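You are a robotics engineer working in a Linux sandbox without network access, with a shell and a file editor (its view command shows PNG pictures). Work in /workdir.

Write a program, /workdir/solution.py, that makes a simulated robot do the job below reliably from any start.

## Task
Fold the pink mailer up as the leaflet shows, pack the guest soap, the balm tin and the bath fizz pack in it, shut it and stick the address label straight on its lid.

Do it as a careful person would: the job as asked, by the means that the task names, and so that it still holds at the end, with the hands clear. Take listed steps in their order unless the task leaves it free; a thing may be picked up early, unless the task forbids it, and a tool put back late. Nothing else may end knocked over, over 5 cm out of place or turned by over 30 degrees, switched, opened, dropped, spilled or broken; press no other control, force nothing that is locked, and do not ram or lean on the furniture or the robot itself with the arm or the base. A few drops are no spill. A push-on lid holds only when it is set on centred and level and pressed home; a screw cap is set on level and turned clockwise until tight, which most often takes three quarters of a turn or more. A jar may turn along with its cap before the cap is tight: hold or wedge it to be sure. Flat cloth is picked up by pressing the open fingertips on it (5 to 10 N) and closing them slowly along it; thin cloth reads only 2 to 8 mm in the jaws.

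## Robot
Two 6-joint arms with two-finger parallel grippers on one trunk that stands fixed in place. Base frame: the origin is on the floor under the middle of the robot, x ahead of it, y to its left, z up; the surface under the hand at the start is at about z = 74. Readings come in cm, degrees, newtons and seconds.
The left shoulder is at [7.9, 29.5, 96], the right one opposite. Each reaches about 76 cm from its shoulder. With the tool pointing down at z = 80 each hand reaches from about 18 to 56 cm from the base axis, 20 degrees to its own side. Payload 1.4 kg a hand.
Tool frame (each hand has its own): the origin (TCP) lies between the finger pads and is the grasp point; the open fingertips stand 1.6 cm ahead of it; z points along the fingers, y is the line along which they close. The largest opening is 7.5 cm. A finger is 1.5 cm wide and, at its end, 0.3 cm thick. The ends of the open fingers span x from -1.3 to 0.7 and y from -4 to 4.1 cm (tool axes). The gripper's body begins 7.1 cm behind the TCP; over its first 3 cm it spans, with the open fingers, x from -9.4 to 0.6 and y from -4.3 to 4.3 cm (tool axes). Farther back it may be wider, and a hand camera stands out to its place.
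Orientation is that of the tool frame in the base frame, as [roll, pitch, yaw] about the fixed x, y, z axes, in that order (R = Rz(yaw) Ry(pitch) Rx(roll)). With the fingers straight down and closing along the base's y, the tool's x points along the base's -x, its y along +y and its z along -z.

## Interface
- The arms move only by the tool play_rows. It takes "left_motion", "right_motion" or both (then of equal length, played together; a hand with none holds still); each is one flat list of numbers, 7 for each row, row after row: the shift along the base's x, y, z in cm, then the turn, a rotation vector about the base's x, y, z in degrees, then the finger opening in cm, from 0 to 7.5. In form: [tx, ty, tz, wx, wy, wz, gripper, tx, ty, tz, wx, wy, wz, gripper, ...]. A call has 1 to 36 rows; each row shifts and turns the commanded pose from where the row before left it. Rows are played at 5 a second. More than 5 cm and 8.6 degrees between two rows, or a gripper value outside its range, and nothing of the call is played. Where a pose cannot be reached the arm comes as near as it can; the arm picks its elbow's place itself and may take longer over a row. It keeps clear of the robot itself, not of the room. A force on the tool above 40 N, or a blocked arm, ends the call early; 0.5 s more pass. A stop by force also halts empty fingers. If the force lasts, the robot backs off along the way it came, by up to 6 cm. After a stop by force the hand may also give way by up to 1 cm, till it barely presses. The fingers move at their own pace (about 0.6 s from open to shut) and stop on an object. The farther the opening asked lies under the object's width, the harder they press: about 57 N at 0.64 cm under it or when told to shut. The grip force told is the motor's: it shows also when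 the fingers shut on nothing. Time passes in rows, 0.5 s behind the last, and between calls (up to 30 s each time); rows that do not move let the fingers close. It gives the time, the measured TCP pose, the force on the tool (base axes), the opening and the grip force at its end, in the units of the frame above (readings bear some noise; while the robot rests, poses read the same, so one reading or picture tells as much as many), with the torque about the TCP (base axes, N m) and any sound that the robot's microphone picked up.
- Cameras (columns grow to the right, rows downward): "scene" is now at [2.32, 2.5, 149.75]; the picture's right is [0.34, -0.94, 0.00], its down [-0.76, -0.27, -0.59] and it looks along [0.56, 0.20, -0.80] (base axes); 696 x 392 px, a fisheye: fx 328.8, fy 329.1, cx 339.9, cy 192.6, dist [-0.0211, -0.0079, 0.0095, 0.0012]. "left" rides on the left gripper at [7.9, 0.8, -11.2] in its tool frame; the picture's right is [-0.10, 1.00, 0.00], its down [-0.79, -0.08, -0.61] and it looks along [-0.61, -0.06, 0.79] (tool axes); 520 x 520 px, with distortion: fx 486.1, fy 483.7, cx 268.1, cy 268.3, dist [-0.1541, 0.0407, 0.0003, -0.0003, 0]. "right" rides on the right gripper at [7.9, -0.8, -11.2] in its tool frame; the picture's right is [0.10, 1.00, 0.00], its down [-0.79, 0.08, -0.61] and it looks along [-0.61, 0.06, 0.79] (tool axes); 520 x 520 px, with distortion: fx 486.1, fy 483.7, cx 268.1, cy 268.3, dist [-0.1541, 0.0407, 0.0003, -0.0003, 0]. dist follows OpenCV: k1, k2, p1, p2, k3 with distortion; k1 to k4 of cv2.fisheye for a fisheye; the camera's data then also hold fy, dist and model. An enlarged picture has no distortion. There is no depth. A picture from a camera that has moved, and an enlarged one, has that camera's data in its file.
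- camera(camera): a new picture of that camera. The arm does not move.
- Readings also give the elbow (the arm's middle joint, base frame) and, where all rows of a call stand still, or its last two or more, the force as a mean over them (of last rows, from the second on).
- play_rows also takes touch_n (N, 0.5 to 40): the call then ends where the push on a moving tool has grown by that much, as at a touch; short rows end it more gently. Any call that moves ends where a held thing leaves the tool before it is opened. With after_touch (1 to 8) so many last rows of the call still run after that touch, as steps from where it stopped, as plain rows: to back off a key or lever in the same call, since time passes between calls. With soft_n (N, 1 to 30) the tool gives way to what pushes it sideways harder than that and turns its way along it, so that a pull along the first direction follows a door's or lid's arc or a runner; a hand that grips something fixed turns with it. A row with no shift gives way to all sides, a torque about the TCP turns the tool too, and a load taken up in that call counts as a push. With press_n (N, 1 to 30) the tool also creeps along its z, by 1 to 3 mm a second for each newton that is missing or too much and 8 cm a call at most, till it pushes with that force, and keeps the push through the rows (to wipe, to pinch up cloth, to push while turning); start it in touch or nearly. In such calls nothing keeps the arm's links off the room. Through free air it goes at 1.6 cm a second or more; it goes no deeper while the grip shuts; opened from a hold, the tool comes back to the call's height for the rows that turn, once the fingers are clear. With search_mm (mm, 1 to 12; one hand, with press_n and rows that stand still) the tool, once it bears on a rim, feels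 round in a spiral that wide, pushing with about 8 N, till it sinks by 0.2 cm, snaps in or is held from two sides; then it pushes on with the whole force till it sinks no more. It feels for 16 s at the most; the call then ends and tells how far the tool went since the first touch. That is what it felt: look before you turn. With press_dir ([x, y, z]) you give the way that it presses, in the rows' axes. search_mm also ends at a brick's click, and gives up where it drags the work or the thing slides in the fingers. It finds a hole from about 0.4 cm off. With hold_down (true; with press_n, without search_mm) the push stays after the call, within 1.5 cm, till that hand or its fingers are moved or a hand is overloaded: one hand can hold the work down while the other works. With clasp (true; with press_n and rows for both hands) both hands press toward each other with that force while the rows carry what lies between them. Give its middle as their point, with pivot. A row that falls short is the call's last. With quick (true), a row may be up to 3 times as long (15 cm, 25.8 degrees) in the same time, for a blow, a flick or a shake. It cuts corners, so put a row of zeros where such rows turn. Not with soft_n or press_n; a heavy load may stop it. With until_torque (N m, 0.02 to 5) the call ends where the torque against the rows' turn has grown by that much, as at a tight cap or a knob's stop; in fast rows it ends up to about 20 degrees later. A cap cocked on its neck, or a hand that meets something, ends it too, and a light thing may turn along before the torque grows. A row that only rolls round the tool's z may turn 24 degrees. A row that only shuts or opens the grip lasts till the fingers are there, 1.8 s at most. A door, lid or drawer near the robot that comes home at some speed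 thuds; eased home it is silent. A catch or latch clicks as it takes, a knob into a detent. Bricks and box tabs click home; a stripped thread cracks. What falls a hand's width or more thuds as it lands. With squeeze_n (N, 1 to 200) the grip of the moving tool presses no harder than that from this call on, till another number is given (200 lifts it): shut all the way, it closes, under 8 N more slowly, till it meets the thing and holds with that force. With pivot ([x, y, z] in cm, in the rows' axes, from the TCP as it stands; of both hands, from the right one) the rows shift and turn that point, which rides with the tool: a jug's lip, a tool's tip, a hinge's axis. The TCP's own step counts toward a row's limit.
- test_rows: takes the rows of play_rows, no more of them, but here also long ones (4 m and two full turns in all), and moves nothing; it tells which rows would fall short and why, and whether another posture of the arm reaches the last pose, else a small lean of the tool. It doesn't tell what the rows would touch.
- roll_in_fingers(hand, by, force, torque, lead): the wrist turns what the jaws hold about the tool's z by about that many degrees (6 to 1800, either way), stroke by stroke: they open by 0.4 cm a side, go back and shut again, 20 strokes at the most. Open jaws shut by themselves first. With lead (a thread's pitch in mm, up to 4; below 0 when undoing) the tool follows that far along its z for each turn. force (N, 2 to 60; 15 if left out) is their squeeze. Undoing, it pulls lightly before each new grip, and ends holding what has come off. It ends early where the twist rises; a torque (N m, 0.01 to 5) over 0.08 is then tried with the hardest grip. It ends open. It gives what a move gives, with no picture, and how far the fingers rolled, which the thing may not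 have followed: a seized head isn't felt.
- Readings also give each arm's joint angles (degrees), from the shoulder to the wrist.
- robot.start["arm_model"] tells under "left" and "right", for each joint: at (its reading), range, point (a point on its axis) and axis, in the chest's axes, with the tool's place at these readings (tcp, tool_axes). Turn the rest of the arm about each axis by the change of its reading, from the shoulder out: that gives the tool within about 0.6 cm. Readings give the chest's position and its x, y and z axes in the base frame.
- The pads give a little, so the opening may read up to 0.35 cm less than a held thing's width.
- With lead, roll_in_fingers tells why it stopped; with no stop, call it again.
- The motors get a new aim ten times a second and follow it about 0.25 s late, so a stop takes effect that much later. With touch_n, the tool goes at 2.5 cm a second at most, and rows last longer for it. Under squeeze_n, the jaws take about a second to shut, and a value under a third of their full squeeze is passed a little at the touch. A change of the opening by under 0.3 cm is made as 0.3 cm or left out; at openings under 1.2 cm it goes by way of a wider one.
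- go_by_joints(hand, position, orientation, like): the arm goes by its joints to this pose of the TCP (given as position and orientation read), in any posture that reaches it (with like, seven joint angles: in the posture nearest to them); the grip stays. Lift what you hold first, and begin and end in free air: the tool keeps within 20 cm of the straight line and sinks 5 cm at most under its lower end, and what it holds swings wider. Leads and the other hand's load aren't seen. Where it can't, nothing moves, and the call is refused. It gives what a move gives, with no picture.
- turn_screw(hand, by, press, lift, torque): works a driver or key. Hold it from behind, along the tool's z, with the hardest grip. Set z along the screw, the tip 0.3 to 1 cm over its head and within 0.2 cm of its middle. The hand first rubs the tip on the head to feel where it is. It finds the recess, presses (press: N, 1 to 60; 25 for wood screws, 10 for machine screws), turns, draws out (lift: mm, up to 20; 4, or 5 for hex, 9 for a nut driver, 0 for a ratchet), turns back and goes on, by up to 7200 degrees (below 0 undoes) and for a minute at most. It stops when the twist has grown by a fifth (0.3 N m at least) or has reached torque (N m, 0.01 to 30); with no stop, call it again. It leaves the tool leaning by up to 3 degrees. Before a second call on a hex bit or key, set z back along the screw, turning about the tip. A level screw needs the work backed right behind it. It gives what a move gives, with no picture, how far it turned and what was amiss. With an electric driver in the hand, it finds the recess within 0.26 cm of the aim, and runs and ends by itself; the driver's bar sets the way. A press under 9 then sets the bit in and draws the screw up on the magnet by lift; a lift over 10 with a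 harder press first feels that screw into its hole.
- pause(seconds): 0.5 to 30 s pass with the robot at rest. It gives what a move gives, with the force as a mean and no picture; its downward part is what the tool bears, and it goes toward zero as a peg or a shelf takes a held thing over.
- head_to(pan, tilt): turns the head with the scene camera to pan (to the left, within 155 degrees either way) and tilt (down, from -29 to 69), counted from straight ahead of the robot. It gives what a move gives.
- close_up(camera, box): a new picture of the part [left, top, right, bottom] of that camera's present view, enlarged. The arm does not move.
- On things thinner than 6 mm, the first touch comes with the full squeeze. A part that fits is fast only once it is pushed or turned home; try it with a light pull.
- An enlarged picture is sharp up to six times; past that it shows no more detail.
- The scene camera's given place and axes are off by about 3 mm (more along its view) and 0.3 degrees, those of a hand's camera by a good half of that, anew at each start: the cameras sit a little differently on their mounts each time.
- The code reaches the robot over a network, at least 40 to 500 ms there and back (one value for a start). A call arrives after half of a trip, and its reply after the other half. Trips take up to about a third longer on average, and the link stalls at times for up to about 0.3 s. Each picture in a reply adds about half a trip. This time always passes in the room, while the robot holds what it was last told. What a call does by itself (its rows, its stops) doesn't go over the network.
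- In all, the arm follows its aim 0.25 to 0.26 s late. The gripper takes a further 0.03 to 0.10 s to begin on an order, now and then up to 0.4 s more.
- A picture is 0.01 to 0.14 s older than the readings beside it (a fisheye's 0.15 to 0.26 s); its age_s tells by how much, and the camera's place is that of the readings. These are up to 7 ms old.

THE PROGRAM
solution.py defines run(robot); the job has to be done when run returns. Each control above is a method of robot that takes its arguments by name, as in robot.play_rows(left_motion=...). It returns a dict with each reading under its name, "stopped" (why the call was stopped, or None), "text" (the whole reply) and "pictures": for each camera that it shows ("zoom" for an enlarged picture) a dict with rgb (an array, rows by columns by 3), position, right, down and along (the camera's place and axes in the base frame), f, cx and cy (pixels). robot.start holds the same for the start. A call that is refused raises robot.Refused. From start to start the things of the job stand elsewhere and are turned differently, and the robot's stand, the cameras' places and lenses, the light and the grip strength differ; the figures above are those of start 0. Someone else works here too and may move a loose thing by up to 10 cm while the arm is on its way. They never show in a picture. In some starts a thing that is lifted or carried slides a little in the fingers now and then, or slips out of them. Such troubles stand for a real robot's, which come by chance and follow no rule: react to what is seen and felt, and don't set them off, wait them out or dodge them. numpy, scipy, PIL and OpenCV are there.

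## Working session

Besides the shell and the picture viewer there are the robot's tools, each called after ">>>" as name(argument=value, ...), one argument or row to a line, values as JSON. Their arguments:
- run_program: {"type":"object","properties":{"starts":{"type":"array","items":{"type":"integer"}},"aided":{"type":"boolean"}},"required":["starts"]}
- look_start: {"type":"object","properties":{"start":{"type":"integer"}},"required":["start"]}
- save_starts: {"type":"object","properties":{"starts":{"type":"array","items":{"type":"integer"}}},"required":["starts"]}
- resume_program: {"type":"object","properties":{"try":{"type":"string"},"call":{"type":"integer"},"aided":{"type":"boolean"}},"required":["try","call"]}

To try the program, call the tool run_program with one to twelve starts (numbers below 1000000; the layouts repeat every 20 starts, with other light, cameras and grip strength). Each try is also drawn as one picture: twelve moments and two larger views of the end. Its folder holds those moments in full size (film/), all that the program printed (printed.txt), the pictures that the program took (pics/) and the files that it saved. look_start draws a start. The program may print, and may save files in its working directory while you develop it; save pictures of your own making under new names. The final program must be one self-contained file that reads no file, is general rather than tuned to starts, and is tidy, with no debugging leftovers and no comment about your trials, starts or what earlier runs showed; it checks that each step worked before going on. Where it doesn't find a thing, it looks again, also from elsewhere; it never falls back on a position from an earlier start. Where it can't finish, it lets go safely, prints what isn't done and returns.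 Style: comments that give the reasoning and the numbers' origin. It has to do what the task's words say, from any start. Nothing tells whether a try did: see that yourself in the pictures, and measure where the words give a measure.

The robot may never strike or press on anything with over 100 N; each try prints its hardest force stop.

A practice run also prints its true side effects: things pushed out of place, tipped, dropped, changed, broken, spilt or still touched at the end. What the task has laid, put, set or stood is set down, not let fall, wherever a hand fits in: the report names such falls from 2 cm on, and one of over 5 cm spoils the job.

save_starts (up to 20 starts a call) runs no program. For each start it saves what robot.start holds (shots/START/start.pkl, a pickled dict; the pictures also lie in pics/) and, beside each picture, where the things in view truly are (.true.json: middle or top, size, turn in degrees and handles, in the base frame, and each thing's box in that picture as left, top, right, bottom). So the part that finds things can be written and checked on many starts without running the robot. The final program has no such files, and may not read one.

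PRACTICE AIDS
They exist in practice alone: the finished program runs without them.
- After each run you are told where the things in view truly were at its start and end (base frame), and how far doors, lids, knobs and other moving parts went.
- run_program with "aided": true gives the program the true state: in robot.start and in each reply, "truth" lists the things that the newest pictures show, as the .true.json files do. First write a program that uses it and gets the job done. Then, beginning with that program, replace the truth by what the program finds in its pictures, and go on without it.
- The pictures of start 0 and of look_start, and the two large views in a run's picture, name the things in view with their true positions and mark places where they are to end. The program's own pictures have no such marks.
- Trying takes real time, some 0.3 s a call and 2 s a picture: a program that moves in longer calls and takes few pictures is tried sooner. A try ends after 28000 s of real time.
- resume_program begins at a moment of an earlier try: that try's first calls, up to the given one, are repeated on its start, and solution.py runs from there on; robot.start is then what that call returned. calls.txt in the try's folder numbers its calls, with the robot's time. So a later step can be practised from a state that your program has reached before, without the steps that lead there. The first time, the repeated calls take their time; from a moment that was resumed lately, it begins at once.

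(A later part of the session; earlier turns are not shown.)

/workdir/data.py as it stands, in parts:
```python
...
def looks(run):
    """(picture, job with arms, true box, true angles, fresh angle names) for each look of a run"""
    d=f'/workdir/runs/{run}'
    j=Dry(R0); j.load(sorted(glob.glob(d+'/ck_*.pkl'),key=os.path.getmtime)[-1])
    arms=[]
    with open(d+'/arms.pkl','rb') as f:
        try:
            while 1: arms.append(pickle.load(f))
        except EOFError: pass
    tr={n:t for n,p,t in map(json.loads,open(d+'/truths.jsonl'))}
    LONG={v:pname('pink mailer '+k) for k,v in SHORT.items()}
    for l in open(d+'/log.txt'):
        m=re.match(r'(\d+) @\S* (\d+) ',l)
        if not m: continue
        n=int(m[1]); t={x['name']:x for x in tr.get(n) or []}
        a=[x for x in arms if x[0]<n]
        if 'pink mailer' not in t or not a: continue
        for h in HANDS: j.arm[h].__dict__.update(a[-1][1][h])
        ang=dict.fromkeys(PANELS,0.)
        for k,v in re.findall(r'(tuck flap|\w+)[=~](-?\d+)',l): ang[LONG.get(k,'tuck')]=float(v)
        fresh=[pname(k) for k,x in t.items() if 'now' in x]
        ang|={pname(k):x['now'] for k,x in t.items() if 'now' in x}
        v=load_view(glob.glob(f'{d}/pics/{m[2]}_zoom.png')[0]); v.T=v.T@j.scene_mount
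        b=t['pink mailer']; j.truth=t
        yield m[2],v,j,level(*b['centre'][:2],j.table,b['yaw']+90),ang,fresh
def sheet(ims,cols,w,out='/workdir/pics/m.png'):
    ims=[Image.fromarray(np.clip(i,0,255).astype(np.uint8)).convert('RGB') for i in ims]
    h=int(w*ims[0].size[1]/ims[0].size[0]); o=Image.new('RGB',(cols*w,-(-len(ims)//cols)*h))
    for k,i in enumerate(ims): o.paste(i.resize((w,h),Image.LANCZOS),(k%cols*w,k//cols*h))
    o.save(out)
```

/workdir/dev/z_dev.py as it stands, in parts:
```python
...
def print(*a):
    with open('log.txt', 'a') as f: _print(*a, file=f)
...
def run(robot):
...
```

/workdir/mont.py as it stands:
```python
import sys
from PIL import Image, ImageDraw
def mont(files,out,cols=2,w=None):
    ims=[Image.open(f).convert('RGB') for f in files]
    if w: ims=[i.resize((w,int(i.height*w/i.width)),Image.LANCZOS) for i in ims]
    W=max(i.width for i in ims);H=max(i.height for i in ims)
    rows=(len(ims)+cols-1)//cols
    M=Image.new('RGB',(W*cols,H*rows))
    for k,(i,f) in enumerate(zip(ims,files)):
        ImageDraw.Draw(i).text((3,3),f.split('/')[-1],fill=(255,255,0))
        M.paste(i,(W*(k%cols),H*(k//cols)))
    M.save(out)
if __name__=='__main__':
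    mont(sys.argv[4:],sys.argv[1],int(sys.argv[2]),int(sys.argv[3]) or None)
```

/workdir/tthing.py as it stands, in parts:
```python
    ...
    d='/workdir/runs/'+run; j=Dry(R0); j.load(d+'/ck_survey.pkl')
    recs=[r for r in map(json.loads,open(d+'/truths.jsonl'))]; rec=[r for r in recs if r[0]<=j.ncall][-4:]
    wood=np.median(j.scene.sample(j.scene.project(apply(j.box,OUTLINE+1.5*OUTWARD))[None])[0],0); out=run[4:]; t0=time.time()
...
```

>>> run_program(
  starts=[11,5,3,8],
  aided=true,
)

```text
start 11: the program ran to its end; ended at 755 s after 360 calls; force stops 0; side effects: none; picture: runs/100_start11/film.png
truly, at the start (base frame, cm): pink mailer middle [33.3, 1.5, 74.1], turned -95.0 degrees; guest soap middle [45.3, 34.4, 75.9], turned -127.0 degrees; pink mailer inside top [33.7, 1.5, 74.3], turned -95.0 degrees; balm tin middle [51.6, 29.7, 75.8], turned -127.0 degrees; bath fizz pack middle [57.8, 25.0, 76.0], turned -127.0 degrees; address label middle [50.7, -42.9, 81.5], turned -78.0 degrees; pink mailer right outer wall middle [32.3, -9.9, 74.1], turned to -0.0 degrees (shut 90.0, open 0.0); pink mailer right wall top middle [32.1, -12.9, 74.1], turned to 0.0 degrees (shut 90.0, open 0.0); pink mailer right inner wall middle [31.8, -15.8, 74.1], turned to 0.0 degrees (shut 90.0, open 0.0); pink mailer right front ear middle [24.2, -8.7, 74.1], turned to -0.0 degrees (shut 90.0, open 0.0); pink mailer right back ear middle [40.5, -10.1, 74.1], turned to 0.0 degrees (shut 90.0, open 0.0); pink mailer front wall middle [25.1, 2.3, 74.1], turned to -0.0 degrees (shut 90.0, open 0.0); pink mailer back wall middle [41.6, 0.8, 74.1], turned to -0.0 degrees (shut 90.0, open 0.0); pink mailer right lid wing middle [49.0, -9.5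, 74.1], turned to 0.0 degrees (shut 90.0, open 0.0); pink mailer lid middle [49.7, 0.1, 74.1], turned to -0.0 degrees (shut 90.0, open 0.0); pink mailer left outer wall middle [34.3, 13.0, 74.1], turned to -0.0 degrees (shut 90.0, open 0.0)
truly, at the end (base frame, cm): pink mailer middle [38.2, -3.6, 74.1], turned -69.0 degrees; guest soap middle [41.7, -4.6, 75.4], turned -71.0 degrees; pink mailer inside top [38.6, -3.5, 74.3], turned -69.0 degrees; balm tin middle [36.6, -6.6, 75.3], turned -104.0 degrees; bath fizz pack middle [36.9, 0.2, 75.5], turned -161.0 degrees; address label middle [40.3, -5.1, 82.6], turned -76.0 degrees; label feeder middle [54.4, -42.2, 77.7], turned -78.0 degrees; gift board middle [51.6, 29.7, 74.4], turned -127.0 degrees; pink mailer right front ear middle [38.3, -12.7, 76.6], turned to 89.5 degrees (shut 90.0, open 0.0); pink mailer right lid wing middle [40.8, -11.0, 81.0], turned to 87.7 degrees (shut 90.0, open 0.0); pink mailer right wall top middle [41.2, -11.6, 79.5], turned to 82.6 degrees (shut 90.0, open 0.0); pink mailer tuck flap middle [32.9, -5.6, 85.0], turned to 51.1 degrees (shut 90.0, open 0.0); pink mailer right outer wall middle [41.3, -11.9, 76.8], turned to 89.5 degrees (shut 90.0, open 0.0); pink mailer right inner wall middle [41.1, -11.3, 76.9], turned to 96.6 degrees (shut 90.0, open 0.0)
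truly, parts that move: pink mailer right outer wall turns from 90 (shut) to 0 (open) degrees: -0 at the start, -0.8 to 90.5 on the way, 89.5 at the end; pink mailer right wall top turns from 90 (shut) to 0 (open) degrees: 0 at the start, -0.2 to 96.1 on the way, 82.6 at the end; pink mailer right inner wall turns from 90 (shut) to 0 (open) degrees: 0 at the start, -0.1 to 98 on the way, 96.6 at the end; pink mailer right front ear turns from 90 (shut) to 0 (open) degrees: -0 at the start, -76.5 to 166.3 on the way, 89.5 at the end; pink mailer right back ear turns from 90 (shut) to 0 (open) degrees: 0 at the start, 0 to 172 on the way, 89.5 at the end; pink mailer front wall turns from 90 (shut) to 0 (open) degrees: -0 at the start, -0 to 160.7 on the way, 90.8 at the end; pink mailer back wall turns from 90 (shut) to 0 (open) degrees: -0 at the start, -0 to 91.5 on the way, 91.5 at the end; pink mailer right lid wing turns from 90 (shut) to 0 (open) degrees: 0 at the start, 0 to 151.2 on the way, 87.7 at the end

start 5: the program ran to its end; ended at 507 s after 192 calls; force stops 1, the hardest at 40 N; side effects: gift box left front ear is still touched; gift box left back ear is still touched; picture: runs/100_start5/film.png
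truly, at the start (base frame, cm): pink mailer middle [40.2, -1.0, 74.1], turned -87.0 degrees; guest soap middle [48.1, 23.7, 75.9], turned -64.0 degrees; pink mailer inside top [40.6, -1.0, 74.3], turned -87.0 degrees; balm tin middle [55.1, 27.2, 75.8], turned -64.0 degrees; bath fizz pack middle [62.1, 30.6, 76.0], turned -64.0 degrees; pink mailer right front ear middle [32.6, -12.3, 74.1], turned to -0.0 degrees (shut 90.0, open 0.0); pink mailer front wall middle [32.0, -1.4, 74.1], turned to 0.0 degrees (shut 90.0, open 0.0); pink mailer right outer wall middle [40.7, -12.5, 74.1], turned to -0.0 degrees (shut 90.0, open 0.0); pink mailer right wall top middle [40.9, -15.5, 74.1], turned to 0.0 degrees (shut 90.0, open 0.0); pink mailer right inner wall middle [41.0, -18.4, 74.1], turned to 0.0 degrees (shut 90.0, open 0.0); pink mailer left front ear middle [31.6, 9.6, 74.1], turned to -0.0 degrees (shut 90.0, open 0.0); pink mailer right back ear middle [48.9, -11.6, 74.1], turned to 0.0 degrees (shut 90.0, open 0.0); pink mailer left outer wall middle [39.7, 10.5, 74.1], turned to -0.0 degrees (shut 90.0, open 0.0); pink mailer back wall middle [48.5, -0.7, 74.1], turned to -0.0 degrees (shut 90.0, open 0.0); pink mailer left wall top middle [39.6, 13.5, 74.1], turned to 0.0 degrees (shut 90.0, open 0.0); pink mailer left inner wall middle [39.5, 16.4, 74.1], turned to 0.0 degrees (shut 90.0, open 0.0)
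truly, at the end (base frame, cm): pink mailer middle [39.5, -3.1, 74.4], turned -97.0 degrees; guest soap middle [48.1, 23.7, 75.9], turned -64.0 degrees; pink mailer inside top [39.9, -3.1, 74.6], turned -97.0 degrees; address label middle [48.3, -43.4, 81.5], turned -80.0 degrees; pink mailer left back ear middle [43.8, 4.8, 76.7], turned to 94.2 degrees (shut 90.0, open 0.0); pink mailer left outer wall middle [40.9, 8.3, 74.2], turned to 1.7 degrees (shut 90.0, open 0.0); pink mailer left front ear middle [36.7, 5.5, 77.2], turned to 99.0 degrees (shut 90.0, open 0.0); pink mailer right front ear middle [34.8, -10.6, 77.7], turned to 99.2 degrees (shut 90.0, open 0.0); pink mailer left wall top middle [41.3, 11.3, 74.2], turned to 0.0 degrees (shut 90.0, open 0.0); pink mailer front wall middle [33.3, -2.3, 77.0], turned to 76.7 degrees (shut 90.0, open 0.0); pink mailer left lid wing middle [46.6, 6.1, 85.0], turned to 0.0 degrees (shut 90.0, open 0.0); pink mailer back wall middle [45.2, -3.7, 77.1], turned to 88.8 degrees (shut 90.0, open 0.0); pink mailer left inner wall middle [41.6, 14.2, 74.2], turned to 0.1 degrees (shut 90.0, open 0.0); pink mailer lid middle [45.5, -3.5, 85.2], turned to -0.5 degrees (shut 90.0, open 0.0); pink mailer right outer wall middle [38.2, -14.5, 74.8], turned to 0.7 degrees (shut 90.0, open 0.0); pink mailer right back ear middle [41.7, -11.9, 77.2], turned to 87.3 degrees (shut 90.0, open 0.0)
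truly, parts that move: pink mailer right front ear turns from 90 (shut) to 0 (open) degrees: -0 at the start, -31.3 to 172 on the way, 99.2 at the end; pink mailer front wall turns from 90 (shut) to 0 (open) degrees: 0 at the start, 0 to 147.9 on the way, 76.7 at the end; pink mailer right outer wall turns from 90 (shut) to 0 (open) degrees: -0 at the start, -0 to 1 on the way, 0.7 at the end; pink mailer right wall top turns from 90 (shut) to 0 (open) degrees: 0 at the start, -0.1 to 0.1 on the way, -0 at the end; pink mailer right inner wall turns from 90 (shut) to 0 (open) degrees: 0 at the start, 0 to 0.1 on the way, 0 at the end; pink mailer left front ear turns from 90 (shut) to 0 (open) degrees: -0 at the start, -25.8 to 172 on the way, 99 at the end; pink mailer right back ear turns from 90 (shut) to 0 (open) degrees: 0 at the start, 0 to 172 on the way, 87.3 at the end; pink mailer left outer wall turns from 90 (shut) to 0 (open) degrees: -0 at the start, -0 to 1.7 on the way, 1.7 at the end

start 3: the program ran to its end; ended at 551 s after 222 calls; force stops 1, the hardest at 40 N; side effects: gift box right side is still touched; gift box right inner is still touched; gift box front is still touched; picture: runs/100_start3/film.png
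truly, at the start (base frame, cm): pink mailer middle [40.4, 3.2, 74.1], turned -57.0 degrees; guest soap middle [41.5, 27.7, 75.9], turned -25.0 degrees; pink mailer inside top [40.7, 3.4, 74.3], turned -57.0 degrees; balm tin middle [44.8, 34.8, 75.8], turned -25.0 degrees; bath fizz pack middle [48.1, 41.9, 76.0], turned -25.0 degrees; address label middle [40.2, -42.4, 81.5], turned -69.0 degrees; pink mailer front wall middle [33.4, -1.4, 74.1], turned to 0.0 degrees (shut 90.0, open 0.0); pink mailer right front ear middle [39.5, -10.5, 74.1], turned to -0.0 degrees (shut 90.0, open 0.0); pink mailer left front ear middle [27.5, 7.9, 74.1], turned to -0.0 degrees (shut 90.0, open 0.0); pink mailer right outer wall middle [46.7, -6.4, 74.1], turned to -0.0 degrees (shut 90.0, open 0.0); pink mailer right wall top middle [48.3, -8.9, 74.1], turned to 0.0 degrees (shut 90.0, open 0.0); pink mailer left outer wall middle [34.0, 12.8, 74.1], turned to -0.0 degrees (shut 90.0, open 0.0); pink mailer right inner wall middle [49.9, -11.4, 74.1], turned to 0.0 degrees (shut 90.0, open 0.0); pink mailer left wall top middle [32.4, 15.3, 74.1], turned to 0.0 degrees (shut 90.0, open 0.0); pink mailer back wall middle [47.3, 7.7, 74.1], turned to -0.0 degrees (shut 90.0, open 0.0); pink mailer left inner wall middle [30.8, 17.7, 74.1], turned to 0.0 degrees (shut 90.0, open 0.0)
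truly, at the end (base frame, cm): pink mailer middle [30.6, -39.0, 94.5], turned -125.0 degrees; pink mailer right inner wall middle [29.1, -46.1, 97.0], turned to 78.3 degrees (shut 90.0, open 0.0); pink mailer right front ear middle [25.9, -45.9, 99.4], turned to 89.1 degrees (shut 90.0, open 0.0); pink mailer right outer wall middle [27.2, -47.5, 96.5], turned to 87.7 degrees (shut 90.0, open 0.0); pink mailer right wall top middle [29.2, -48.5, 98.2], turned to 63.8 degrees (shut 90.0, open 0.0); pink mailer right back ear middle [29.4, -48.6, 93.7], turned to 88.9 degrees (shut 90.0, open 0.0); pink mailer front wall middle [29.5, -37.8, 100.9], turned to 81.6 degrees (shut 90.0, open 0.0); pink mailer back wall middle [35.3, -42.5, 91.3], turned to 79.4 degrees (shut 90.0, open 0.0); pink mailer right lid wing middle [35.9, -54.4, 95.4], turned to 0.0 degrees (shut 90.0, open 0.0); pink mailer lid middle [41.3, -46.5, 94.9], turned to -0.6 degrees (shut 90.0, open 0.0); pink mailer left front ear middle [35.7, -32.0, 98.7], turned to 90.8 degrees (shut 90.0, open 0.0); pink mailer left back ear middle [39.3, -34.7, 93.0], turned to 88.6 degrees (shut 90.0, open 0.0); pink mailer left outer wall middle [37.3, -29.6, 94.0], turned to 0.2 degrees (shut 90.0, open 0.0); pink mailer tuck flap middle [47.1, -50.4, 98.4], turned to -0.0 degrees (shut 90.0, open 0.0); pink mailer left lid wing middle [47.0, -38.7, 94.6], turned to 0.0 degrees (shut 90.0, open 0.0); pink mailer left wall top middle [39.0, -27.2, 93.9], turned to 0.3 degrees (shut 90.0, open 0.0)
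truly, parts that move: pink mailer front wall turns from 90 (shut) to 0 (open) degrees: 0 at the start, 0 to 158.6 on the way, 81.6 at the end; pink mailer right front ear turns from 90 (shut) to 0 (open) degrees: -0 at the start, -67.4 to 163.9 on the way, 89.1 at the end; pink mailer left front ear turns from 90 (shut) to 0 (open) degrees: -0 at the start, -67.4 to 172 on the way, 90.8 at the end; pink mailer right outer wall turns from 90 (shut) to 0 (open) degrees: -0 at the start, -1.1 to 90.5 on the way, 87.7 at the end; pink mailer right wall top turns from 90 (shut) to 0 (open) degrees: 0 at the start, -0.7 to 98.2 on the way, 63.8 at the end; pink mailer left outer wall turns from 90 (shut) to 0 (open) degrees: -0 at the start, -0 to 6.8 on the way, 0.2 at the end; pink mailer right inner wall turns from 90 (shut) to 0 (open) degrees: 0 at the start, -0.6 to 94.2 on the way, 78.3 at the end; pink mailer left wall top turns from 90 (shut) to 0 (open) degrees: 0 at the start, 0 to 0.3 on the way, 0.3 at the end

start 8: the program ran to its end; ended at 373 s after 163 calls; force stops 0; side effects: none; picture: runs/100_start8/film.png
truly, at the start (base frame, cm): pink mailer middle [39.9, 10.6, 74.1], turned -79.0 degrees; guest soap middle [46.0, 48.1, 75.9], turned 107.0 degrees; pink mailer inside top [40.3, 10.7, 74.3], turned -79.0 degrees; balm tin middle [38.5, 45.9, 75.8], turned 106.0 degrees; bath fizz pack middle [31.0, 43.7, 76.0], turned 107.0 degrees; address label middle [37.1, -31.7, 81.5], turned -55.0 degrees; label feeder middle [40.2, -29.5, 77.7], turned -55.0 degrees; pink mailer left inner wall middle [36.7, 27.7, 74.1], turned to 0.0 degrees (shut 90.0, open 0.0); gift board middle [38.5, 45.9, 74.4], turned 107.0 degrees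; pink mailer left wall top middle [37.3, 24.9, 74.1], turned to 0.0 degrees (shut 90.0, open 0.0); pink mailer left outer wall middle [37.8, 21.9, 74.1], turned to -0.0 degrees (shut 90.0, open 0.0); pink mailer left front ear middle [29.9, 19.9, 74.1], turned to -0.0 degrees (shut 90.0, open 0.0); pink mailer left back ear middle [45.9, 22.9, 74.1], turned to 0.0 degrees (shut 90.0, open 0.0); pink mailer left lid wing middle [54.4, 23.1, 74.1], turned to 0.0 degrees (shut 90.0, open 0.0); pink mailer front wall middle [31.8, 9.1, 74.1], turned to 0.0 degrees (shut 90.0, open 0.0); pink mailer back wall middle [48.1, 12.2, 74.1], turned to -0.0 degrees (shut 90.0, open 0.0)
truly, at the end (base frame, cm): pink mailer middle [42.7, -0.8, 77.1], turned -85.0 degrees; pink mailer inside top [43.1, -0.8, 77.0], turned -85.0 degrees; address label middle [37.1, -31.7, 81.5], turned -55.0 degrees; label feeder middle [40.2, -29.5, 77.7], turned -55.0 degrees; pink mailer right front ear middle [38.5, -12.2, 82.5], turned to 0.9 degrees (shut 90.0, open 0.0); pink mailer right inner wall middle [44.1, -18.2, 77.0], turned to -0.6 degrees (shut 90.0, open 0.0); pink mailer left inner wall middle [41.3, 16.5, 77.2], turned to 0.0 degrees (shut 90.0, open 0.0); pink mailer right wall top middle [43.9, -15.3, 77.1], turned to -0.7 degrees (shut 90.0, open 0.0); pink mailer left front ear middle [36.7, 9.7, 82.5], turned to 1.0 degrees (shut 90.0, open 0.0); pink mailer left wall top middle [41.6, 13.6, 77.1], turned to -0.0 degrees (shut 90.0, open 0.0); pink mailer right outer wall middle [43.7, -12.3, 77.1], turned to -0.1 degrees (shut 90.0, open 0.0); pink mailer left outer wall middle [41.8, 10.6, 77.1], turned to 0.7 degrees (shut 90.0, open 0.0)
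truly, parts that move: pink mailer left inner wall turns from 90 (shut) to 0 (open) degrees: 0 at the start, 0 to 0.1 on the way, 0 at the end; pink mailer left wall top turns from 90 (shut) to 0 (open) degrees: 0 at the start, -0.1 to 0 on the way, -0 at the end; pink mailer left outer wall turns from 90 (shut) to 0 (open) degrees: -0 at the start, -0 to 1 on the way, 0.7 at the end; pink mailer left front ear turns from 90 (shut) to 0 (open) degrees: -0 at the start, -0 to 1.1 on the way, 1 at the end; pink mailer left back ear turns from 90 (shut) to 0 (open) degrees: 0 at the start, 0 to 172 on the way, 86.9 at the end; pink mailer left lid wing turns from 90 (shut) to 0 (open) degrees: 0 at the start, 0 to 0 on the way, 0 at the end; pink mailer front wall turns from 90 (shut) to 0 (open) degrees: 0 at the start, 0 to 65.1 on the way, 52.1 at the end; pink mailer back wall turns from 90 (shut) to 0 (open) degrees: -0 at the start, -0 to 85 on the way, 37.1 at the end
```

```bash
cd /workdir; ./S 100; for s in 11 5 3 8; do cp runs/100_start$s/ck_survey.pkl shots/$s/survey.pkl; done
```

```text
#### runs/100_start11
33(043); <calibrate> <survey> 45(056); 52(066); <lay_out> 54(068); 73(092) LBe87; 75(094); 94(117) RBe89; <back_ears> 96(119); 102(126) B24; 104(128); 110(135) B37; 112(138); 118(145) B40; <back> 120(147); 125(153) B35; 141(171) F83 LFe-37 RFe-37; 143(173); 155(187) F80 LFe-34 RFe88; 157(189); 168(201) F74 LFe88; <front> 170(204); 175(209) B88 LBe90; 
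  !! 190 ['heard: click, click']
 193(229) F88 Ri97 Ro90 Rt82; 198(234); 
  !! 215 ['heard: click, click']
 218(256) Li99 Lo90 Lt80; <walls> 220(258); 223(261); <set_for_packing> 
  confirm 226 soap [ 0.1 -0.1 -0.4  2. ]
 232(271); 
  confirm 233 soap [-0.1  0.   0.   0. ]
 237(276); 
  confirm 241 fizz [-0.6  0.4 -0.1  1. ]
 247(287); 
  confirm 248 fizz [ 0.3 -0.1 -0.  -1. ]
 252(293); 
  confirm 256 tin [-0.3  0.5 -0.2  0. ]
 262(303); 
  confirm 263 tin [ 0.3  0.  -0.2  0. ]
 267(309); <pack_all> 270(312); 274(316); 276(318); 282(325) Lw58 Lid-3; 290(333) Lw84; 293(336); <wing_left> 295(338); 299(343); 307(351) Lid-3 Rw60; 315(360) Rw84; 318(363); <wing_right> 326(372) flap55; 
  SEE 334 [ 0.3 -0.1 -0.7] tuck:66>127
 334(380) Lid10 flap66; 340(386) Lw88 Lid51 Rw88 flap53; <shut> 
  nominal {'trunk': 5.7}
  best 0.7 (1, np.int64(20), 33, 41) {}
  confirm 343 label [-1.3  0.6  0.2 10. ]
 347(394) Lid54; 359(407); <label>
#### runs/100_start3
33(046); <calibrate> <survey> 46(060); 53(070); 55(072); 62(082); 64(084); 71(093); <lay_out> 73(096); 92(118) LBe89; 94(120); 113(142) RBe90; <back_ears> 115(144); 121(151) B24; 123(153); 129(160) B36; 131(162); 
  SEE 137 [0.1 0.1 0.1] back:40>34
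 137(169) B40; <back> 139(171); 144(177) B33; 161(195) F86 LFe-36 RFe-36; 163(198); 
  SEE 175 [-0.6 -0.  -0.4]
 175(211) F79 LFe-32 RFe89; 
  SEE 177 [-0.6  0.1 -1.4]
 177(213); 188(225) F74 LFe92; <front> 190(227); 195(233) B89 LBe91; 
  !! 210 ['stopped in row 7 (right hand): the force on the tool passed its limit at 40 N (the readings are from after the stop); the commanded pose is now the measured one']
  roll the right wall: a move ended early: stopped in row 7 (right hand): the force on the tool passed its limit at 40 N (the readings are from after the stop); the commanded pose is now the measured one
  far = Job.look(self, *loose) <run_path>.Failed: the mailer is not to be seen
 221(261) B79 F82 Ri78 Ro88 Rt64;
#### runs/100_start5
33(044); <calibrate> <survey> 45(057); 52(067); 54(069); 61(079); <lay_out> 63(081); 82(104) LBe91; 84(106); 103(128) RBe90; <back_ears> 
  nominal {'guest': 0.2, 'board': 2.0}
  best 0.8 (38.0, -4.0, 0, 'right') {'board': 0.2}
 105(131); 111(138) B24; 113(140); 
  SEE 119 [-0.   0.   1.1] back:38>32
 119(147) B38; 121(149); 
  SEE 127 [-0.1 -0.   0.9] back:42>34
 127(156) B42; <back> 130(159); 135(165) B34; 
  !! 146 ['stopped in row 1 (right hand): the force on the tool passed its limit at 40 N (the readings are from after the stop); the commanded pose is now the measured one']
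  raise the front wall: a move ended early: stopped in row 1 (right hand): the force on the tool passed its limit at 40 N (the readings are from after the stop); the commanded pose is now the measured one
 153(185) F85 LFe-11 RFe-13; 155(188); 168(202) F68 LFe-8 RFe100; 170(204); 180(215) F74 LFe90; <front> 
  nominal {'board': 1.0, 'table': 1.9}
  best 2.4 (41.0, -2.0, 0, 'left') {'board': 0.2, 'table': 1.9}
 182(218); 
  SEE 187 [-0.4  0.3  1.9]
 187(223) B89 F77 LBe94 LFe99; 
  !! 188 ["right hand out of reach, approached as far as the arm can: row 16 (row 16: the arm would meet the robot's body; short by 1.0 cm and 0.0 degrees)"]
  ~~~~~~~~~^^^^^^^^^^^^^^^^^ <run_path>.Failed: a move ended early: the arm would meet the robot's body
 191(227);
#### runs/100_start8
33(043); <calibrate> <survey> 
  nominal {'clutter': 1.4}
  best 1.4 (((0, 14.5), (0, -14.5)), 115) {'clutter': 1.4}
 44(055); 51(065); 53(067); 60(077); <lay_out> 62(079); 81(102) LBe89; 83(104); 102(126) RBe88; <back_ears> 104(129); 110(136) B23; 112(138); 118(145) B35; 120(147); 
  SEE 126 [ 0.  -0.  -0.1] back:39>34
 126(154) B39; <back> 128(156); 133(162) B36; 146(176) F52; 148(179); 
  SEE 153 [ 0.8  0.5 -4.3]
 153(184); 
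  raise the front wall: the mailer has been moved
  SEE 159 [ 3.1  0.5 -3.3] left top:-0>19 left outer:1>-16 right front ear:1>14 right inner:-1>6
 159(191); 
  raise the front wall: the left hand cannot reach [60.4  2.9 83.2] [-19.  80.  14.  59. -34.  26.]
  SEE 160 [ 3.1  0.5 -3.3] left top:-0>20 left outer:1>-16 right front ear:1>14 right inner:-1>6
 160(193); 
  raise the front wall: the left hand cannot reach [60.4  2.9 83.2] [-19.  80.  14.  59. -34.  26.]
  SEE 161 [ 3.1  0.5 -3.3] left top:-0>20 left outer:1>-16 right front ear:1>14 right inner:-1>6
 161(194); 
  ~~~~~~~~~~^^^^^^^^^^^^^^^^^^^^^^^^^^^^^^^^^^^^^^^^^^^^^^^^^^^^^^^^^^^^^^^^^^^^^^^^^^^^^^^^^^^^^^^^^^^^ <run_path>.Failed: could not raise the front wall
 162(195);
```

```bash
cd /workdir; cat > P <<'E'
#!/bin/bash
# P run from to [cols width step] : log lines of calls from..to; montage of the pictures among them
cd /workdir; d=runs/$1; python3 - "$@" <<'F'
import sys,re,json,subprocess
d='runs/'+sys.argv[1]; a,b=int(sys.argv[2]),int(sys.argv[3]); old={}
for l in open(d+'/log.txt'):
    m=re.match(r'\s*(?:!! |SEE |confirm )?(\d+) ',l)
    new={k:int(v) for k,v in re.findall(r' (\w+)[=~](-?\d+)',l)}
    if m and a<=int(m[1])<=b:
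        l=re.sub(r' (\w+)[=~](-?\d+)',lambda x:x[0] if abs(int(x[2])-old.get(x[1],0))>1 else '',l.rstrip()); print(re.sub(r' r\[[-0-9 ]+\]','',l)[:220])
    if new: old=new
fs=[d+'/pics/'+j[1] for j in map(json.loads,open(d+'/truths.jsonl')) if a<=j[0]<=b]
if len(sys.argv)>4: subprocess.run(['python3','mont.py','pics/m.png',sys.argv[4],sys.argv[5],*[f.replace('.json','.png') for f in fs[::int((sys.argv[6:] or [1])[0])]]])
F
E
chmod +x P; ./P 100_start11 318 340 4 380; ./P 100_start3 195 221; ./P 100_start5 130 153;./P 100_start5 180 191; ./P 100_start8 128 153; ./P 100_start3 139 161; ./P 100_start11 120 141
```

```text
318 @ 363 box[ 0.1 -0.5 0.1] 0/0
319 l[ 7.6 0.3 21.7] e[4.3 0.3 4.7] f[-6.5 6.2 6.7] w4.0/0 box[ 0.1 -0.5 0.1] 0/0
320 l[ 3.2 0. 17. ] e[-0.1 0. 0.1] f[ 1.5 -0.4 -3.4] w3.0/2 box[ 1.2 -0.3 0.1] -1/0 Lid=3 tuck flap=76
321 l[ 3.2 0.1 16.8] e[-0.1 0.1 0.4] f[ 2.7 -1.2 -4.7] w3.0/2 box[ 1.2 -0.3 0.1] -1/0 tuck
322 l[ 3.7 0.2 16.5] e[0.3 0.2 1.1] f[ 0.7 -0.2 -5.1] w3.0/3 box[ 1.2 -0.3 0.2] -1/0 tuck flap=85
323 l[ 3.7 0. 16.1] e[0.3 0. 0.7] f[ 0.5 0.3 -5.8] w3.0/2 box[ 1.2 -0.3 0.1] -1/0 tuck flap=95
324 l[ 3.5 0.1 14.9] e[ 0.1 0.1 -0.5] f[-0.3 1.3 -5.1] w3.0/2 box[ 1.2 -0.3 0.1] -1/0 tuck flap=120
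325 l[ 1.5 0.1 21.9] e[-0.2 0.1 0.1] f[-0.5 0.7 0.8] w6.0/0 box[ 1.2 -0.3 0.1] -1/0 tuck flap=55
326 @ 372 box[ 0. -0.4 0.1] 0/0 tuck
327 l[ 3.4 0.2 19. ] e[-0.1 0.2 0.1] f[-0.2 -0. 0.1] w6.0/0 box[ 0. -0.4 0.1] 0/0 tuck
328 l[ 2.9 -0. 18.1] e[ 0.2 -0. 0.2] f[-0.8 1.1 0.7] w5.7/0 box[ 0. -0.4 0.1] 0/0 tuck flap=60
329 l[ 2.2 0.2 16.8] e[0.4 0.2 0.2] f[ 0.1 -0.3 -1.6] w5.4/0 box[ 0. -0.4 0.1] 0/0 Lid=6 tuck flap=73
330 l[ 3.4 -0. 16.2] e[ 0.7 -0. 0.8] f[ 0.4 -0.1 -3.4] w4.8/0 box[ 0. -0.4 0.2] 0/0 Lid=10 tuck flap=71
331 l[ 5.1 -0.5 16.1] e[ 1.3 -0.5 1.8] f[ 0.9 -0.4 -7.1] w4.1/0 box[ 0. -0.4 0.1] 0/0 tuck flap=66
332 l[ 5.4 -0.4 16. ] e[ 1.7 -0.4 1.6] f[ 1. -0.4 -7.8] w4.1/0 box[ 0. -0.4 0.1] 0/0 tuck
333 l[ 5.2 1.1 12.3] e[ 1.4 1.1 -2. ] f[-1.2 0.8 -1.4] w4.1/0 box[ 0. -0.4 0.1] 0/0 Lid=10 tuck
   SEE 334 [ 0.3 -0.1 -0.7] tuck:66>127
334 @ 380 box[ 0. -0.3 0.1] 0/0 tuck
335 l[-2.5 0.4 9.1] e[0.3 0.4 0.6] f[ 1.8 -2.4 -4.2] w3.5/0 box[-6.4 -0.9 0.1] 18/0 Lw=88 Lid=81 Rw=88 tuck
336 l[-2.5 0.1 6.6] e[0.8 0.1 1.1] f[ 3.8 -5.5 -17.7] w4.6/0 box[-8.6 -1.3 0.1] 18/0 Lid=85 tuck
337 l[-4.5 -0.1 18.6] e[0.4 0.3 0.2] f[ 0.2 -1.8 -1.7] w4.7/0 box[-8.7 -1.3 0.1] 18/0 Lid=51 tuck flap=53
338 l[-20.8 49. 22.6] e[-0.1 0.1 0.1] f[ 0.3 -0.4 -0.8] w4.7/0 box[-8.7 -1.3 0.1] 18/0 tuck
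340 @ 386 box[ 0.4 -0.6 0.1] -1/0 tuck
195 @ 233 box[1. 0.6 0.1] 2/0
196 r[-7.7 -9.7 10.5] e[0.3 0.3 0.5] f[ 0.8 0.6 -2.8] w0.0/44 box[1.3 0.5 0.1] 2/0 F=86
197 r[ -0.7 -21.9 2. ] e[-0.4 0.1 -0.5] f[-4.2 -3.2 7.5] w0.0/45 box[1.3 0.5 0.1] 2/0
198 l[1.8 9.1 3.4] e[-0.1 0.3 -0.1] f[ 4.7 -1.9 -14.8] w0.2/58 box[1.3 0.6 1.2] 2/7 Lo=7
199 r[ -0.7 -19.9 0.8] e[-0.4 -1.6 -0.9] f[ 1.2 4. -0.6] w0.0/44 box[1.5 0.9 1.2] 2/7
200 l[2.2 9.2 3.4] e[ 0.3 0.8 -0.1] f[-4.6 -0.7 -2.9] w0.2/58 r[ -0.5 -19. 1. ] e[-0.2 -1. -0.7] f[-2.3 1.7 5.2] w0.0/45 box[1.8 1.4 0.1] 2/0 LBe=92 Ri=6 Ro=10 Rt=7
201 r[ -0.3 -18.8 1.8] e[-0. -1.4 -0.4] f[ 3.8 7. -4.3] w0.0/44 box[1.4 1.1 0.1] 4/0 Ri=12 Ro=8 Rt=13
202 r[ 0.5 -15.3 5.1] e[0.8 0.2 0.9] f[-3.4 -0.2 5.2] w0.0/44 box[1.5 1.1 0.1] 4/0 Ri=20 Ro=14 Rt=40
203 r[ 0.4 -11.9 7.9] e[0.7 0.6 1.1] f[ 0.7 2.1 -1.7] w2.0/0 box[1.5 1.1 0.1] 4/0 Ri=15 Ro=48 Rt=38
204 r[ 0.2 -8.3 8.9] e[0.5 1. 1.1] f[ 0.6 1.3 -1.7] w4.1/0 box[1.5 1.1 0.1] 4/0 Ri=13 Ro=74 Rt=35
205 r[-0.1 -5.3 7.4] e[0.2 0.3 0.1] f[-0. 1.3 -2.3] w5.2/0 box[1.5 1.1 0.1] 4/0 Ri=17 Ro=90 Rt=47
206 r[-0.3 -4.7 4.6] e[ 0. -0. -0.3] f[-0.1 0.7 -2.4] w4.9/0 box[1.5 1.1 0.1] 4/0 Rt=91
207 r[-0.5 -5.2 2. ] e[-0.2 0.3 -0.3] f[-1.2 -1.5 -1.1] w3.6/0 box[1.5 1.1 0.1] 4/0 Ri=47 Ro=88 Rt=98
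208 r[-0.6 -5.9 1.1] e[-0.3 0.3 -0.4] f[ 0.5 -0.8 -2.9] w2.9/1 box[1.5 1.1 0.1] 4/0 Ri=59
209 r[-0.7 -8. 1.6] e[-0.4 0.5 -0.4] f[-0. -1.3 1.1] w1.9/6 box[1.3 0.8 0.3] 2/1 Ri=87 Rt=80
   !! 210 ['stopped in row 7 (right hand): the force on the tool passed its limit at 40 N (the readings are from after the stop); the commanded pose is now the measured one']
210 r[-1.1 -7.8 0.3] e[-0.8 0.7 -0.3] f[ 3.2 0.6 -23. ] w1.8/8 box[1.3 0.8 0.1] 2/0 Ri=94 Rt=76
213 l[2.6 8.8 8.4] e[ 0.1 -0. 0.2] f[-1. 0.2 0.9] w4.0/0 box[1.3 0.8 0.1] 2/0 LBe=89
214 l[-17.3 45.1 22.6] e[-0. -0.2 0.2] f[-0.3 0.4 0.6] w4.0/0 box[1.3 0.9 0.1] 2/0 B=82
215 r[-0.6 -8.1 6.7] e[-0.1 -0.1 0. ] f[ 0.3 0.4 -0.3] w4.0/2 box[ 0.2 -0.5 4.7] 4/19 B=80 F=83 Ri=78 Rt=64
216 r[-14.9 -46.9 22.4] e[-0.1 -0.2 0. ] f[ 0.3 0.5 -0.2] w4.0/2 box[ -9.3 -39.7 20.5] -34/52
221 @fail 261 box[-34.9 83. 20.5] -138/52
130 @ 159 box[-0.6 0.1 0.1] 0/0
131 l[14.2 1.4 4.2] e[ 0. -0.2 0.4] f[-0.2 0.6 0.4] w0.0/37 box[-0.2 0.2 1.9] 0/18 B=40
132 r[-7.6 -3. 1.9] e[-0.3 -0. -0.3] f[ 2.1 0.3 -3.2] w5.0/0 box[-0.2 0.2 1.4] 0/13 B=35
133 l[12.9 1.7 5.7] e[ 0.1 0. -0.5] f[-0.4 0.2 -0.1] w0.0/37 box[-0.3 0.1 1. ] 0/9
134 l[ 2.1 -0. 7.3] e[-0.4 0. -0.3] f[0.3 0.5 1.4] w0.0/38
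135 @ 165 box[-0.6 -0. 1. ] 0/9
136 l[ 1.9 0.3 -0.3] e[-0. 0.2 -0.5] f[ -1.2 1.9 -20.7] w0.0/37 box[-0.6 -0. 0.3] 0/1 F=16
137 r[-9.7 -3.8 0.6] e[ 0.2 -0.1 -0.3] f[ 5. -0.4 3.8] w5.1/3 box[-0.6 -0. 0.2] 0/0 F=21
138 r[-9.3 -3.8 1.5] e[-0.7 -0.1 -0.3] f[ 7.2 0. -2.1] w5.1/3 box[-0.6 -0. 0.1] 0/0 F=34
139 r[-8.2 -3.7 2.4] e[-0.3 -0. -0.1] f[ 4.9 -0.5 3.2] w5.0/2 box[-0.6 -0. 0.1] 0/0 F=50
140 r[-6.5 -3.6 3.4] e[ 0.4 0.1 -0. ] f[ 6.2 -0.1 2.1] w4.5/4 box[-0.6 -0. 0.2] 0/0 F=76
141 r[-5.2 -3.8 3.4] e[-0.2 -0.1 -0.4] f[ 7.8 0.4 -3.1] w3.3/3 box[-0.6 -0. 0.1] 0/0 F=99
142 r[-3.7 -3.8 3.1] e[ 0. -0.1 -0.3] f[ 4.7 -0.9 -1. ] w2.5/2 box[-0.6 -0. 0.1] 0/0 F=127
143 r[-3.2 -4. 2.4] e[-0.7 -0.3 0.2] f[ 6.8 2.9 -11.6] w2.0/1 box[-0.6 -0. 0.1] 0/0 F=140 LFe=-9 RFe=-9
144 r[-3. -3.9 2. ] e[-0.9 -0.2 0.6] f[ 8.5 6.3 -20.2] w2.0/0 box[-0.6 -0. 0.1] 0/0 F=147 LFe=-24 RFe=-26
145 r[-3.2 -4.1 1.5] e[-1.2 -0.4 0.6] f[ 8.8 7.4 -23.7] w2.0/0 box[-0.6 -0. 0.1] 0/0 LFe=-26 RFe=-31
   !! 146 ['stopped in row 1 (right hand): the force on the tool passed its limit at 40 N (the readings are from after the stop); the commanded pose is now the measured one']
146 r[-3. -3.7 2.1] e[-1.1 -0. 1.6] f[ 11.3 10.9 -31.7] w2.0/0 box[-0.5 0.1 0.1] 0/0
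149 l[ 2.6 -1. 7.1] e[-0.2 -0.4 0.4] f[ 0.5 0.4 -0.5] w4.0/0 box[-0.1 0.1 0.1] -1/0 F=143 LFe=-18 RFe=-20
150 l[-15.1 48.8 22.8] e[0.1 0. 0.4] f[-0.3 -0.2 -2. ] w4.0/0 box[-0.1 0.1 0.1] -1/0 RFe=-18
151 r[-1.9 -2.7 9.4] e[0.1 0.3 0.4] f[ 1.6 1.5 -4.1] w4.0/0 box[1.9 0.4 0.2] 1/0 F=85 LFe=-11 RFe=-13
152 r[-12.1 -43.1 22.3] e[-0. 0.2 -0.1] f[-0.1 -0.4 1.9] w4.0/0 box[1.9 0.4 0.2] 1/0
153 @ 185 box[-0.8 -0. 0.2] 0/0
180 @ 215 box[-0.6 0.2 0.1] -0/0
181 l[5.7 8.1 8.3] e[-0.2 -0.4 0.2] f[ 0.5 0.5 -0.4] w3.5/0 box[-0.6 0.2 0.1] -0/0
182 @ 218 box[-0.6 0.1 0.1] 0/0
183 l[5.6 8.3 4. ] e[-0.1 -0.2 0.3] f[0.4 0.4 1.9] w3.5/0 box[-0.6 0.1 0.1] 0/0
184 l[5.6 8.2 4. ] e[-0.1 -0.3 0.3] f[0.4 0.5 1.9] w0.2/51 box[-0.6 -0.3 0.2] 0/0 LBe=89
185 l[2.1 8.1 3.4] e[-0.3 -0. -0.1] f[-0.3 0.4 1. ] w0.2/51 box[-1.8 -0.1 0.5] -6/3 B=84
186 l[1.7 7.1 3.7] e[ 0. -1.1 0.2] f[ 1.7 1. -10. ] w0.2/51 box[-1.5 -1.1 0.4] -7/2 B=89 F=77 LBe=94 LFe=99
   SEE 187 [-0.4  0.3  1.9]
187 @ 223 box[-0.1 -0.2 0.4] -2/2
   !! 188 ["right hand out of reach, approached as far as the arm can: row 16 (row 16: the arm would meet the robot's body; short by 1.0 cm and 0.0 degrees)"]
188 r[-9.6 -6.3 4.8] e[-1.6 3.7 -5.2] f[ 0.3 -17.7 25. ] w0.0/39 box[-0.1 -0.2 0.4] -2/2
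191 @fail 227 box[-0.1 -0.2 0.4] -2/2
128 @ 156 box[-0.4 -0.1 0.1] 0/0
129 l[13.9 1.7 4. ] e[-0.2 0. 0.2] f[0.4 0.1 0.5] w0.0/38 box[-0.1 -0. 1.7] -1/15
130 r[-7.6 -3. 2.1] e[-0.3 0. -0.1] f[ 3.7 0.8 -5.5] w5.0/0 box[-0.1 -0. 1.5] 0/14 B=36
131 l[12.9 1.7 5.7] e[ 0.1 0.1 -0.5] f[ 0.1 -0.7 -0.7] w0.0/38 box[-0.2 -0. 1.1] 0/9
132 l[2.3 0.1 7.2] e[-0.3 0.2 -0.5] f[0.1 0.1 1. ] w0.0/37
133 @ 162 box[-0.7 -0.3 1.1] 1/9
134 l[ 1.6 0.4 -0.2] e[-0.2 0.3 -0.5] f[ -1.2 1.5 -21.1] w0.0/38 box[-0.8 -0.3 0.1] 0/0 F=17
135 r[-10.1 -4. 0.6] e[-0.2 -0.3 -0.2] f[6.9 0.5 1.6] w5.0/4 box[-0.8 -0.3 0.2] 0/0 F=20
136 r[-9.7 -3.9 1.4] e[-1.1 -0.2 -0.4] f[11.3 1.1 -8.3] w5.0/3 box[-0.8 -0.3 0.1] 1/0 F=31
137 r[-8.7 -3.8 2.2] e[-0.4 -0.1 0.2] f[ 9.6 1.3 -3.6] w5.0/3 box[-0.8 -0.3 0.1] 1/0 F=46
138 r[-7.3 -3.7 3.2] e[ 0.2 -0. 0.3] f[ 9.8 1.4 -5.3] w5.0/3 box[-0.8 -0.3 0.1] 1/0 F=65
139 r[-2. -2.4 7.1] e[3.9 1.3 3.3] f[ 2.8 -0.1 -1.8] w3.8/0 box[-0.8 -0.3 0.1] 1/0 F=52
140 r[-2. -4.3 2.2] e[ 0.7 -0.6 -0.3] f[-0.5 -0.9 0.9] w2.0/0
141 r[-2.8 -4.3 0.2] e[-0.9 -0.6 -0.3] f[ 2.6 1.9 -5.6] w2.0/0
142 r[-0.9 -2.9 10.1] e[0.3 0.3 0.9] f[ 2.2 1.7 -4. ] w2.0/0
143 r[-14.5 -45.3 22.7] e[-0.1 0.3 0.3] f[-0.4 -0.5 0.3] w2.0/0
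144 l[ 2. -0. 9.1] e[ 0.1 -0.1 -0. ] f[-0.3 0.3 -0. ] w0.0/38
145 l[-13.5 46.3 22.4] e[ 0. -0. 0.] f[-0.1 0.1 0. ] w0.0/38 box[-0.8 -0.3 0.1] 1/0
146 @ 176 box[-0.3 -0.1 0.1] 1/0
147 l[11. 1.7 12.6] e[-0.3 0.1 -0. ] f[0.5 0.1 0.8] w0.0/38 box[-0.3 -0.1 0.1] 1/0
148 @ 179 box[-0.3 -0.1 0.1] 1/0
149 l[14.2 1.6 3.8] e[-0.1 -0.1 0.3] f[ 0.6 -0.1 -0.2] w0.0/37 box[-0.1 -0.1 1.7] 1/15
150 r[-7.5 -2.9 2.1] e[-0.2 0.1 -0. ] f[ 3.7 0.9 -5.5] w5.0/0 box[1.3 1.2 2.3] -3/23
151 l[13. 1.6 5.3] e[ 0. -0. -0.6] f[-0.2 0.1 0.4] w0.0/38 box[1.3 1.2 2.4] -3/24
152 l[ 2.4 -0.1 7.5] e[-0.1 -0.1 -0.2] f[0.6 0.2 1.1] w0.0/38
   SEE 153 [ 0.8  0.5 -4.3]
153 @ 184 box[-1.2 -0.8 2.4] 5/24
139 @ 171 box[0.8 0.4 0.1] 1/0
140 l[14.3 1.3 4.2] e[ 0.1 -0.3 0.4] f[-0.2 1. 1.3] w0.0/44 box[1.2 0.5 1.7] 1/16 B=38
141 r[-7.3 -3. 1.9] e[-0. 0. -0.2] f[-0.5 -0.4 0.7] w5.0/0 box[1.3 0.5 1.4] 1/13 B=36
142 l[12.7 1.8 5.7] e[-0. 0.1 -0.4] f[-0. -0.3 -0.3] w0.0/45 box[1.2 0.5 1.1] 1/10 B=33
143 l[2.3 0.2 7.2] e[-0.2 0.3 -0.5] f[ 0.7 -1.8 -2. ] w0.0/44
144 @ 177 box[0.9 0.3 1.1] 1/10
145 l[ 1.8 0.4 -0.1] e[-0.1 0.3 -0.4] f[ -0.9 0.6 -21.9] w0.0/44 box[0.8 0.2 0.5] 1/4 F=14
146 r[-9.4 -4.1 0.7] e[ 0.6 -0.4 -0.1] f[ 2.9 -0.1 6. ] w5.1/3 box[0.9 0.2 0.5] 1/4
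147 r[-8.6 -4.1 1.6] e[-0.1 -0.4 -0.2] f[3.9 0.2 1.6] w5.1/2 box[0.8 0.2 0.1] 1/0 F=40
148 r[-7.3 -4.1 2.8] e[ 0.2 -0.4 -0.1] f[ 6. 1.2 -2.3] w4.8/2 box[0.8 0.2 0.2] 1/0 F=59
149 r[-6.5 -4.1 3.2] e[-0.5 -0.4 -0.6] f[ 9.3 2.1 -4.3] w4.0/4 box[0.8 0.2 0.1] 1/0 F=69
150 r[-6. -4.2 3.2] e[-0.8 -0.5 -0.6] f[ 9.4 2. -4.4] w3.5/2 box[0.9 0.2 0.1] 2/0 F=78
151 r[-5.1 -4.1 3.2] e[-0.4 -0.4 -0.5] f[ 6.9 0.3 -0.8] w3.2/2 box[0.9 0.2 0.1] 2/0 F=99
152 r[-4. -4.1 2.8] e[-0.3 -0.4 -0.6] f[ 4.5 -1.2 0.3] w2.5/2 box[0.9 0.2 0.1] 2/0 F=124
153 r[-3.5 -4.2 2.1] e[-0.9 -0.5 -0.2] f[ 8.5 3.8 -11.3] w2.1/9 box[0.9 0.2 0.1] 2/0 F=138 LFe=-5 RFe=-5
154 r[-3.4 -4.1 1.7] e[-1.3 -0.4 0.3] f[ 11.5 8.3 -21.1] w2.2/11 box[0.9 0.2 0.1] 2/0 F=144 LFe=-18 RFe=-18
155 r[-3.3 -4. 1.5] e[-1.3 -0.3 0.6] f[ 12.6 10.6 -26.3] w2.2/11 box[0.9 0.2 0.1] 2/0 F=149 LFe=-32 RFe=-32
156 r[-3.2 -3.9 1. ] e[-1.3 -0.2 0.5] f[ 11.5 10.3 -26.7] w2.2/13 box[0.9 0.2 0.1] 2/0 F=159 LFe=-67 RFe=-67
157 r[-0.7 -2.9 9.7] e[0.4 0.2 0.5] f[ 0.1 0. -0.8] w2.0/0 box[0.9 0.2 0.1] 2/0 F=86 LFe=-36 RFe=-36
158 r[-15.3 -45. 22.5] e[0.1 0. 0.1] f[-0.4 -0.2 -0.8] w2.0/0
159 l[2.4 0.1 9.2] e[0.2 0.1 0.1] f[-0.1 -0.7 -1.3] w0.0/44 box[0.9 0.2 0.1] 2/0
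160 l[-12.3 47.1 22.4] e[-0. 0.2 -0. ] f[ 0.2 -0.7 -0.3] w0.0/45 box[0.9 0.2 0.1] 2/0
161 @ 195 box[0.9 0.4 0.1] 2/0
120 @ 147 box[ 0.3 -0.4 0.2] -0/0
121 l[14.4 1.6 4.5] e[ 0.3 -0.1 0.4] f[-0.2 -0.1 -0.7] w0.0/42 box[ 0.6 -0.4 1.6] -0/14 B=38
122 r[-7.4 -3. 1.9] e[-0.1 0. -0.2] f[ 0.3 -0.2 -0.5] w5.0/0 box[ 0.6 -0.4 1.4] -0/13
123 l[12.5 2.1 5.9] e[-0.1 0.4 -0.5] f[ 0.1 -1.1 -1.2] w0.0/42 box[ 0.5 -0.4 1.1] -0/9 B=35
124 l[2. 0.2 7.3] e[-0.5 0.2 -0.3] f[ 0.8 -0.6 0.1] w0.0/42 box[ 0.5 -0.4 1. ] -0/9
125 @ 153 box[ 0.1 -0.5 1. ] -0/9
126 l[ 1.1 0.5 -0.5] e[-0.7 0.3 -0.7] f[ 0.5 0.4 -22.4] w0.0/42 box[ 0.1 -0.5 0.1] -0/0 F=21
127 r[-9.7 -3.9 0.5] e[ 0.2 -0.2 -0.3] f[ 2.1 -1.2 9.9] w5.1/3 box[ 0.1 -0.5 0.1] -0/0
128 r[-9.4 -3.9 1.2] e[-0.8 -0.2 -0.6] f[ 6.8 -0.2 -1.2] w5.1/3 box[ 0.1 -0.5 0.1] -0/0 F=31
129 r[-8.7 -3.8 1.7] e[-0.5 -0.1 -0.5] f[6.7 0. 0.4] w5.1/3 box[ 0.1 -0.5 0.1] -0/0 F=42
130 r[-7.3 -3.7 2.8] e[ 0.4 -0. 0.1] f[ 4.4 -0.3 3.8] w5.1/3 box[ 0.1 -0.5 0.1] -0/0 F=61
131 r[-5.7 -4.1 3.4] e[ 0.4 -0.4 -0.4] f[ 7.6 0.9 -1.4] w4.0/3 box[ 0.5 -0.5 0.1] 3/0 F=79
132 r[-4.1 -4.1 3.3] e[ 0.2 -0.4 -0.3] f[ 7.5 0.9 -5.1] w2.9/2 box[ 0.6 -0.6 0.1] 3/0 F=110
133 r[-2.9 -4.1 2.5] e[-0.1 -0.4 -0.2] f[ 3.8 -0.2 -3.2] w2.0/1 box[ 0.6 -0.6 0.1] 3/0 F=137 LFe=-3 RFe=-3
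134 r[-2.8 -4. 1.9] e[-0.7 -0.3 0.7] f[ 8.6 6.1 -18.8] w2.0/1 box[ 0.6 -0.6 0.1] 3/0 F=144 LFe=-18 RFe=-18
135 r[-2.7 -4. 1.4] e[-0.8 -0.3 0.8] f[ 8.9 7.5 -22.8] w2.0/0 box[ 0.6 -0.6 0.1] 3/0 F=150 LFe=-38 RFe=-38
136 r[-2.5 -3.9 1.1] e[-0.6 -0.2 0.6] f[ 7.5 6.4 -21.5] w2.0/0 box[ 0.6 -0.6 0.1] 3/0 F=161 LFe=-76 RFe=-76
137 r[-0.7 -3. 9.5] e[0.4 0.1 0.3] f[ 0.4 0.8 -1.6] w2.0/0 box[ 0.6 -0.6 0.1] 3/0 F=84 LFe=-37 RFe=-37
138 r[-15.9 -44.7 22.5] e[-0.1 0.2 0.1] f[-0.2 -0.4 1.6] w2.0/0 box[ 0.6 -0.6 0.1] 3/0
139 l[2.1 0.2 9. ] e[ 0.3 -0. 0.2] f[-0.1 -0.5 -1. ] w0.0/42 box[ 0.6 -0.6 0.1] 3/0
140 l[-12. 47.4 22.6] e[0.1 0.4 0.2] f[ 0.3 -0.7 -2.7] w0.0/42 box[ 0.6 -0.6 0.1] 3/0
141 @ 171 box[ 0.4 -0.4 0.1] -0/0
```

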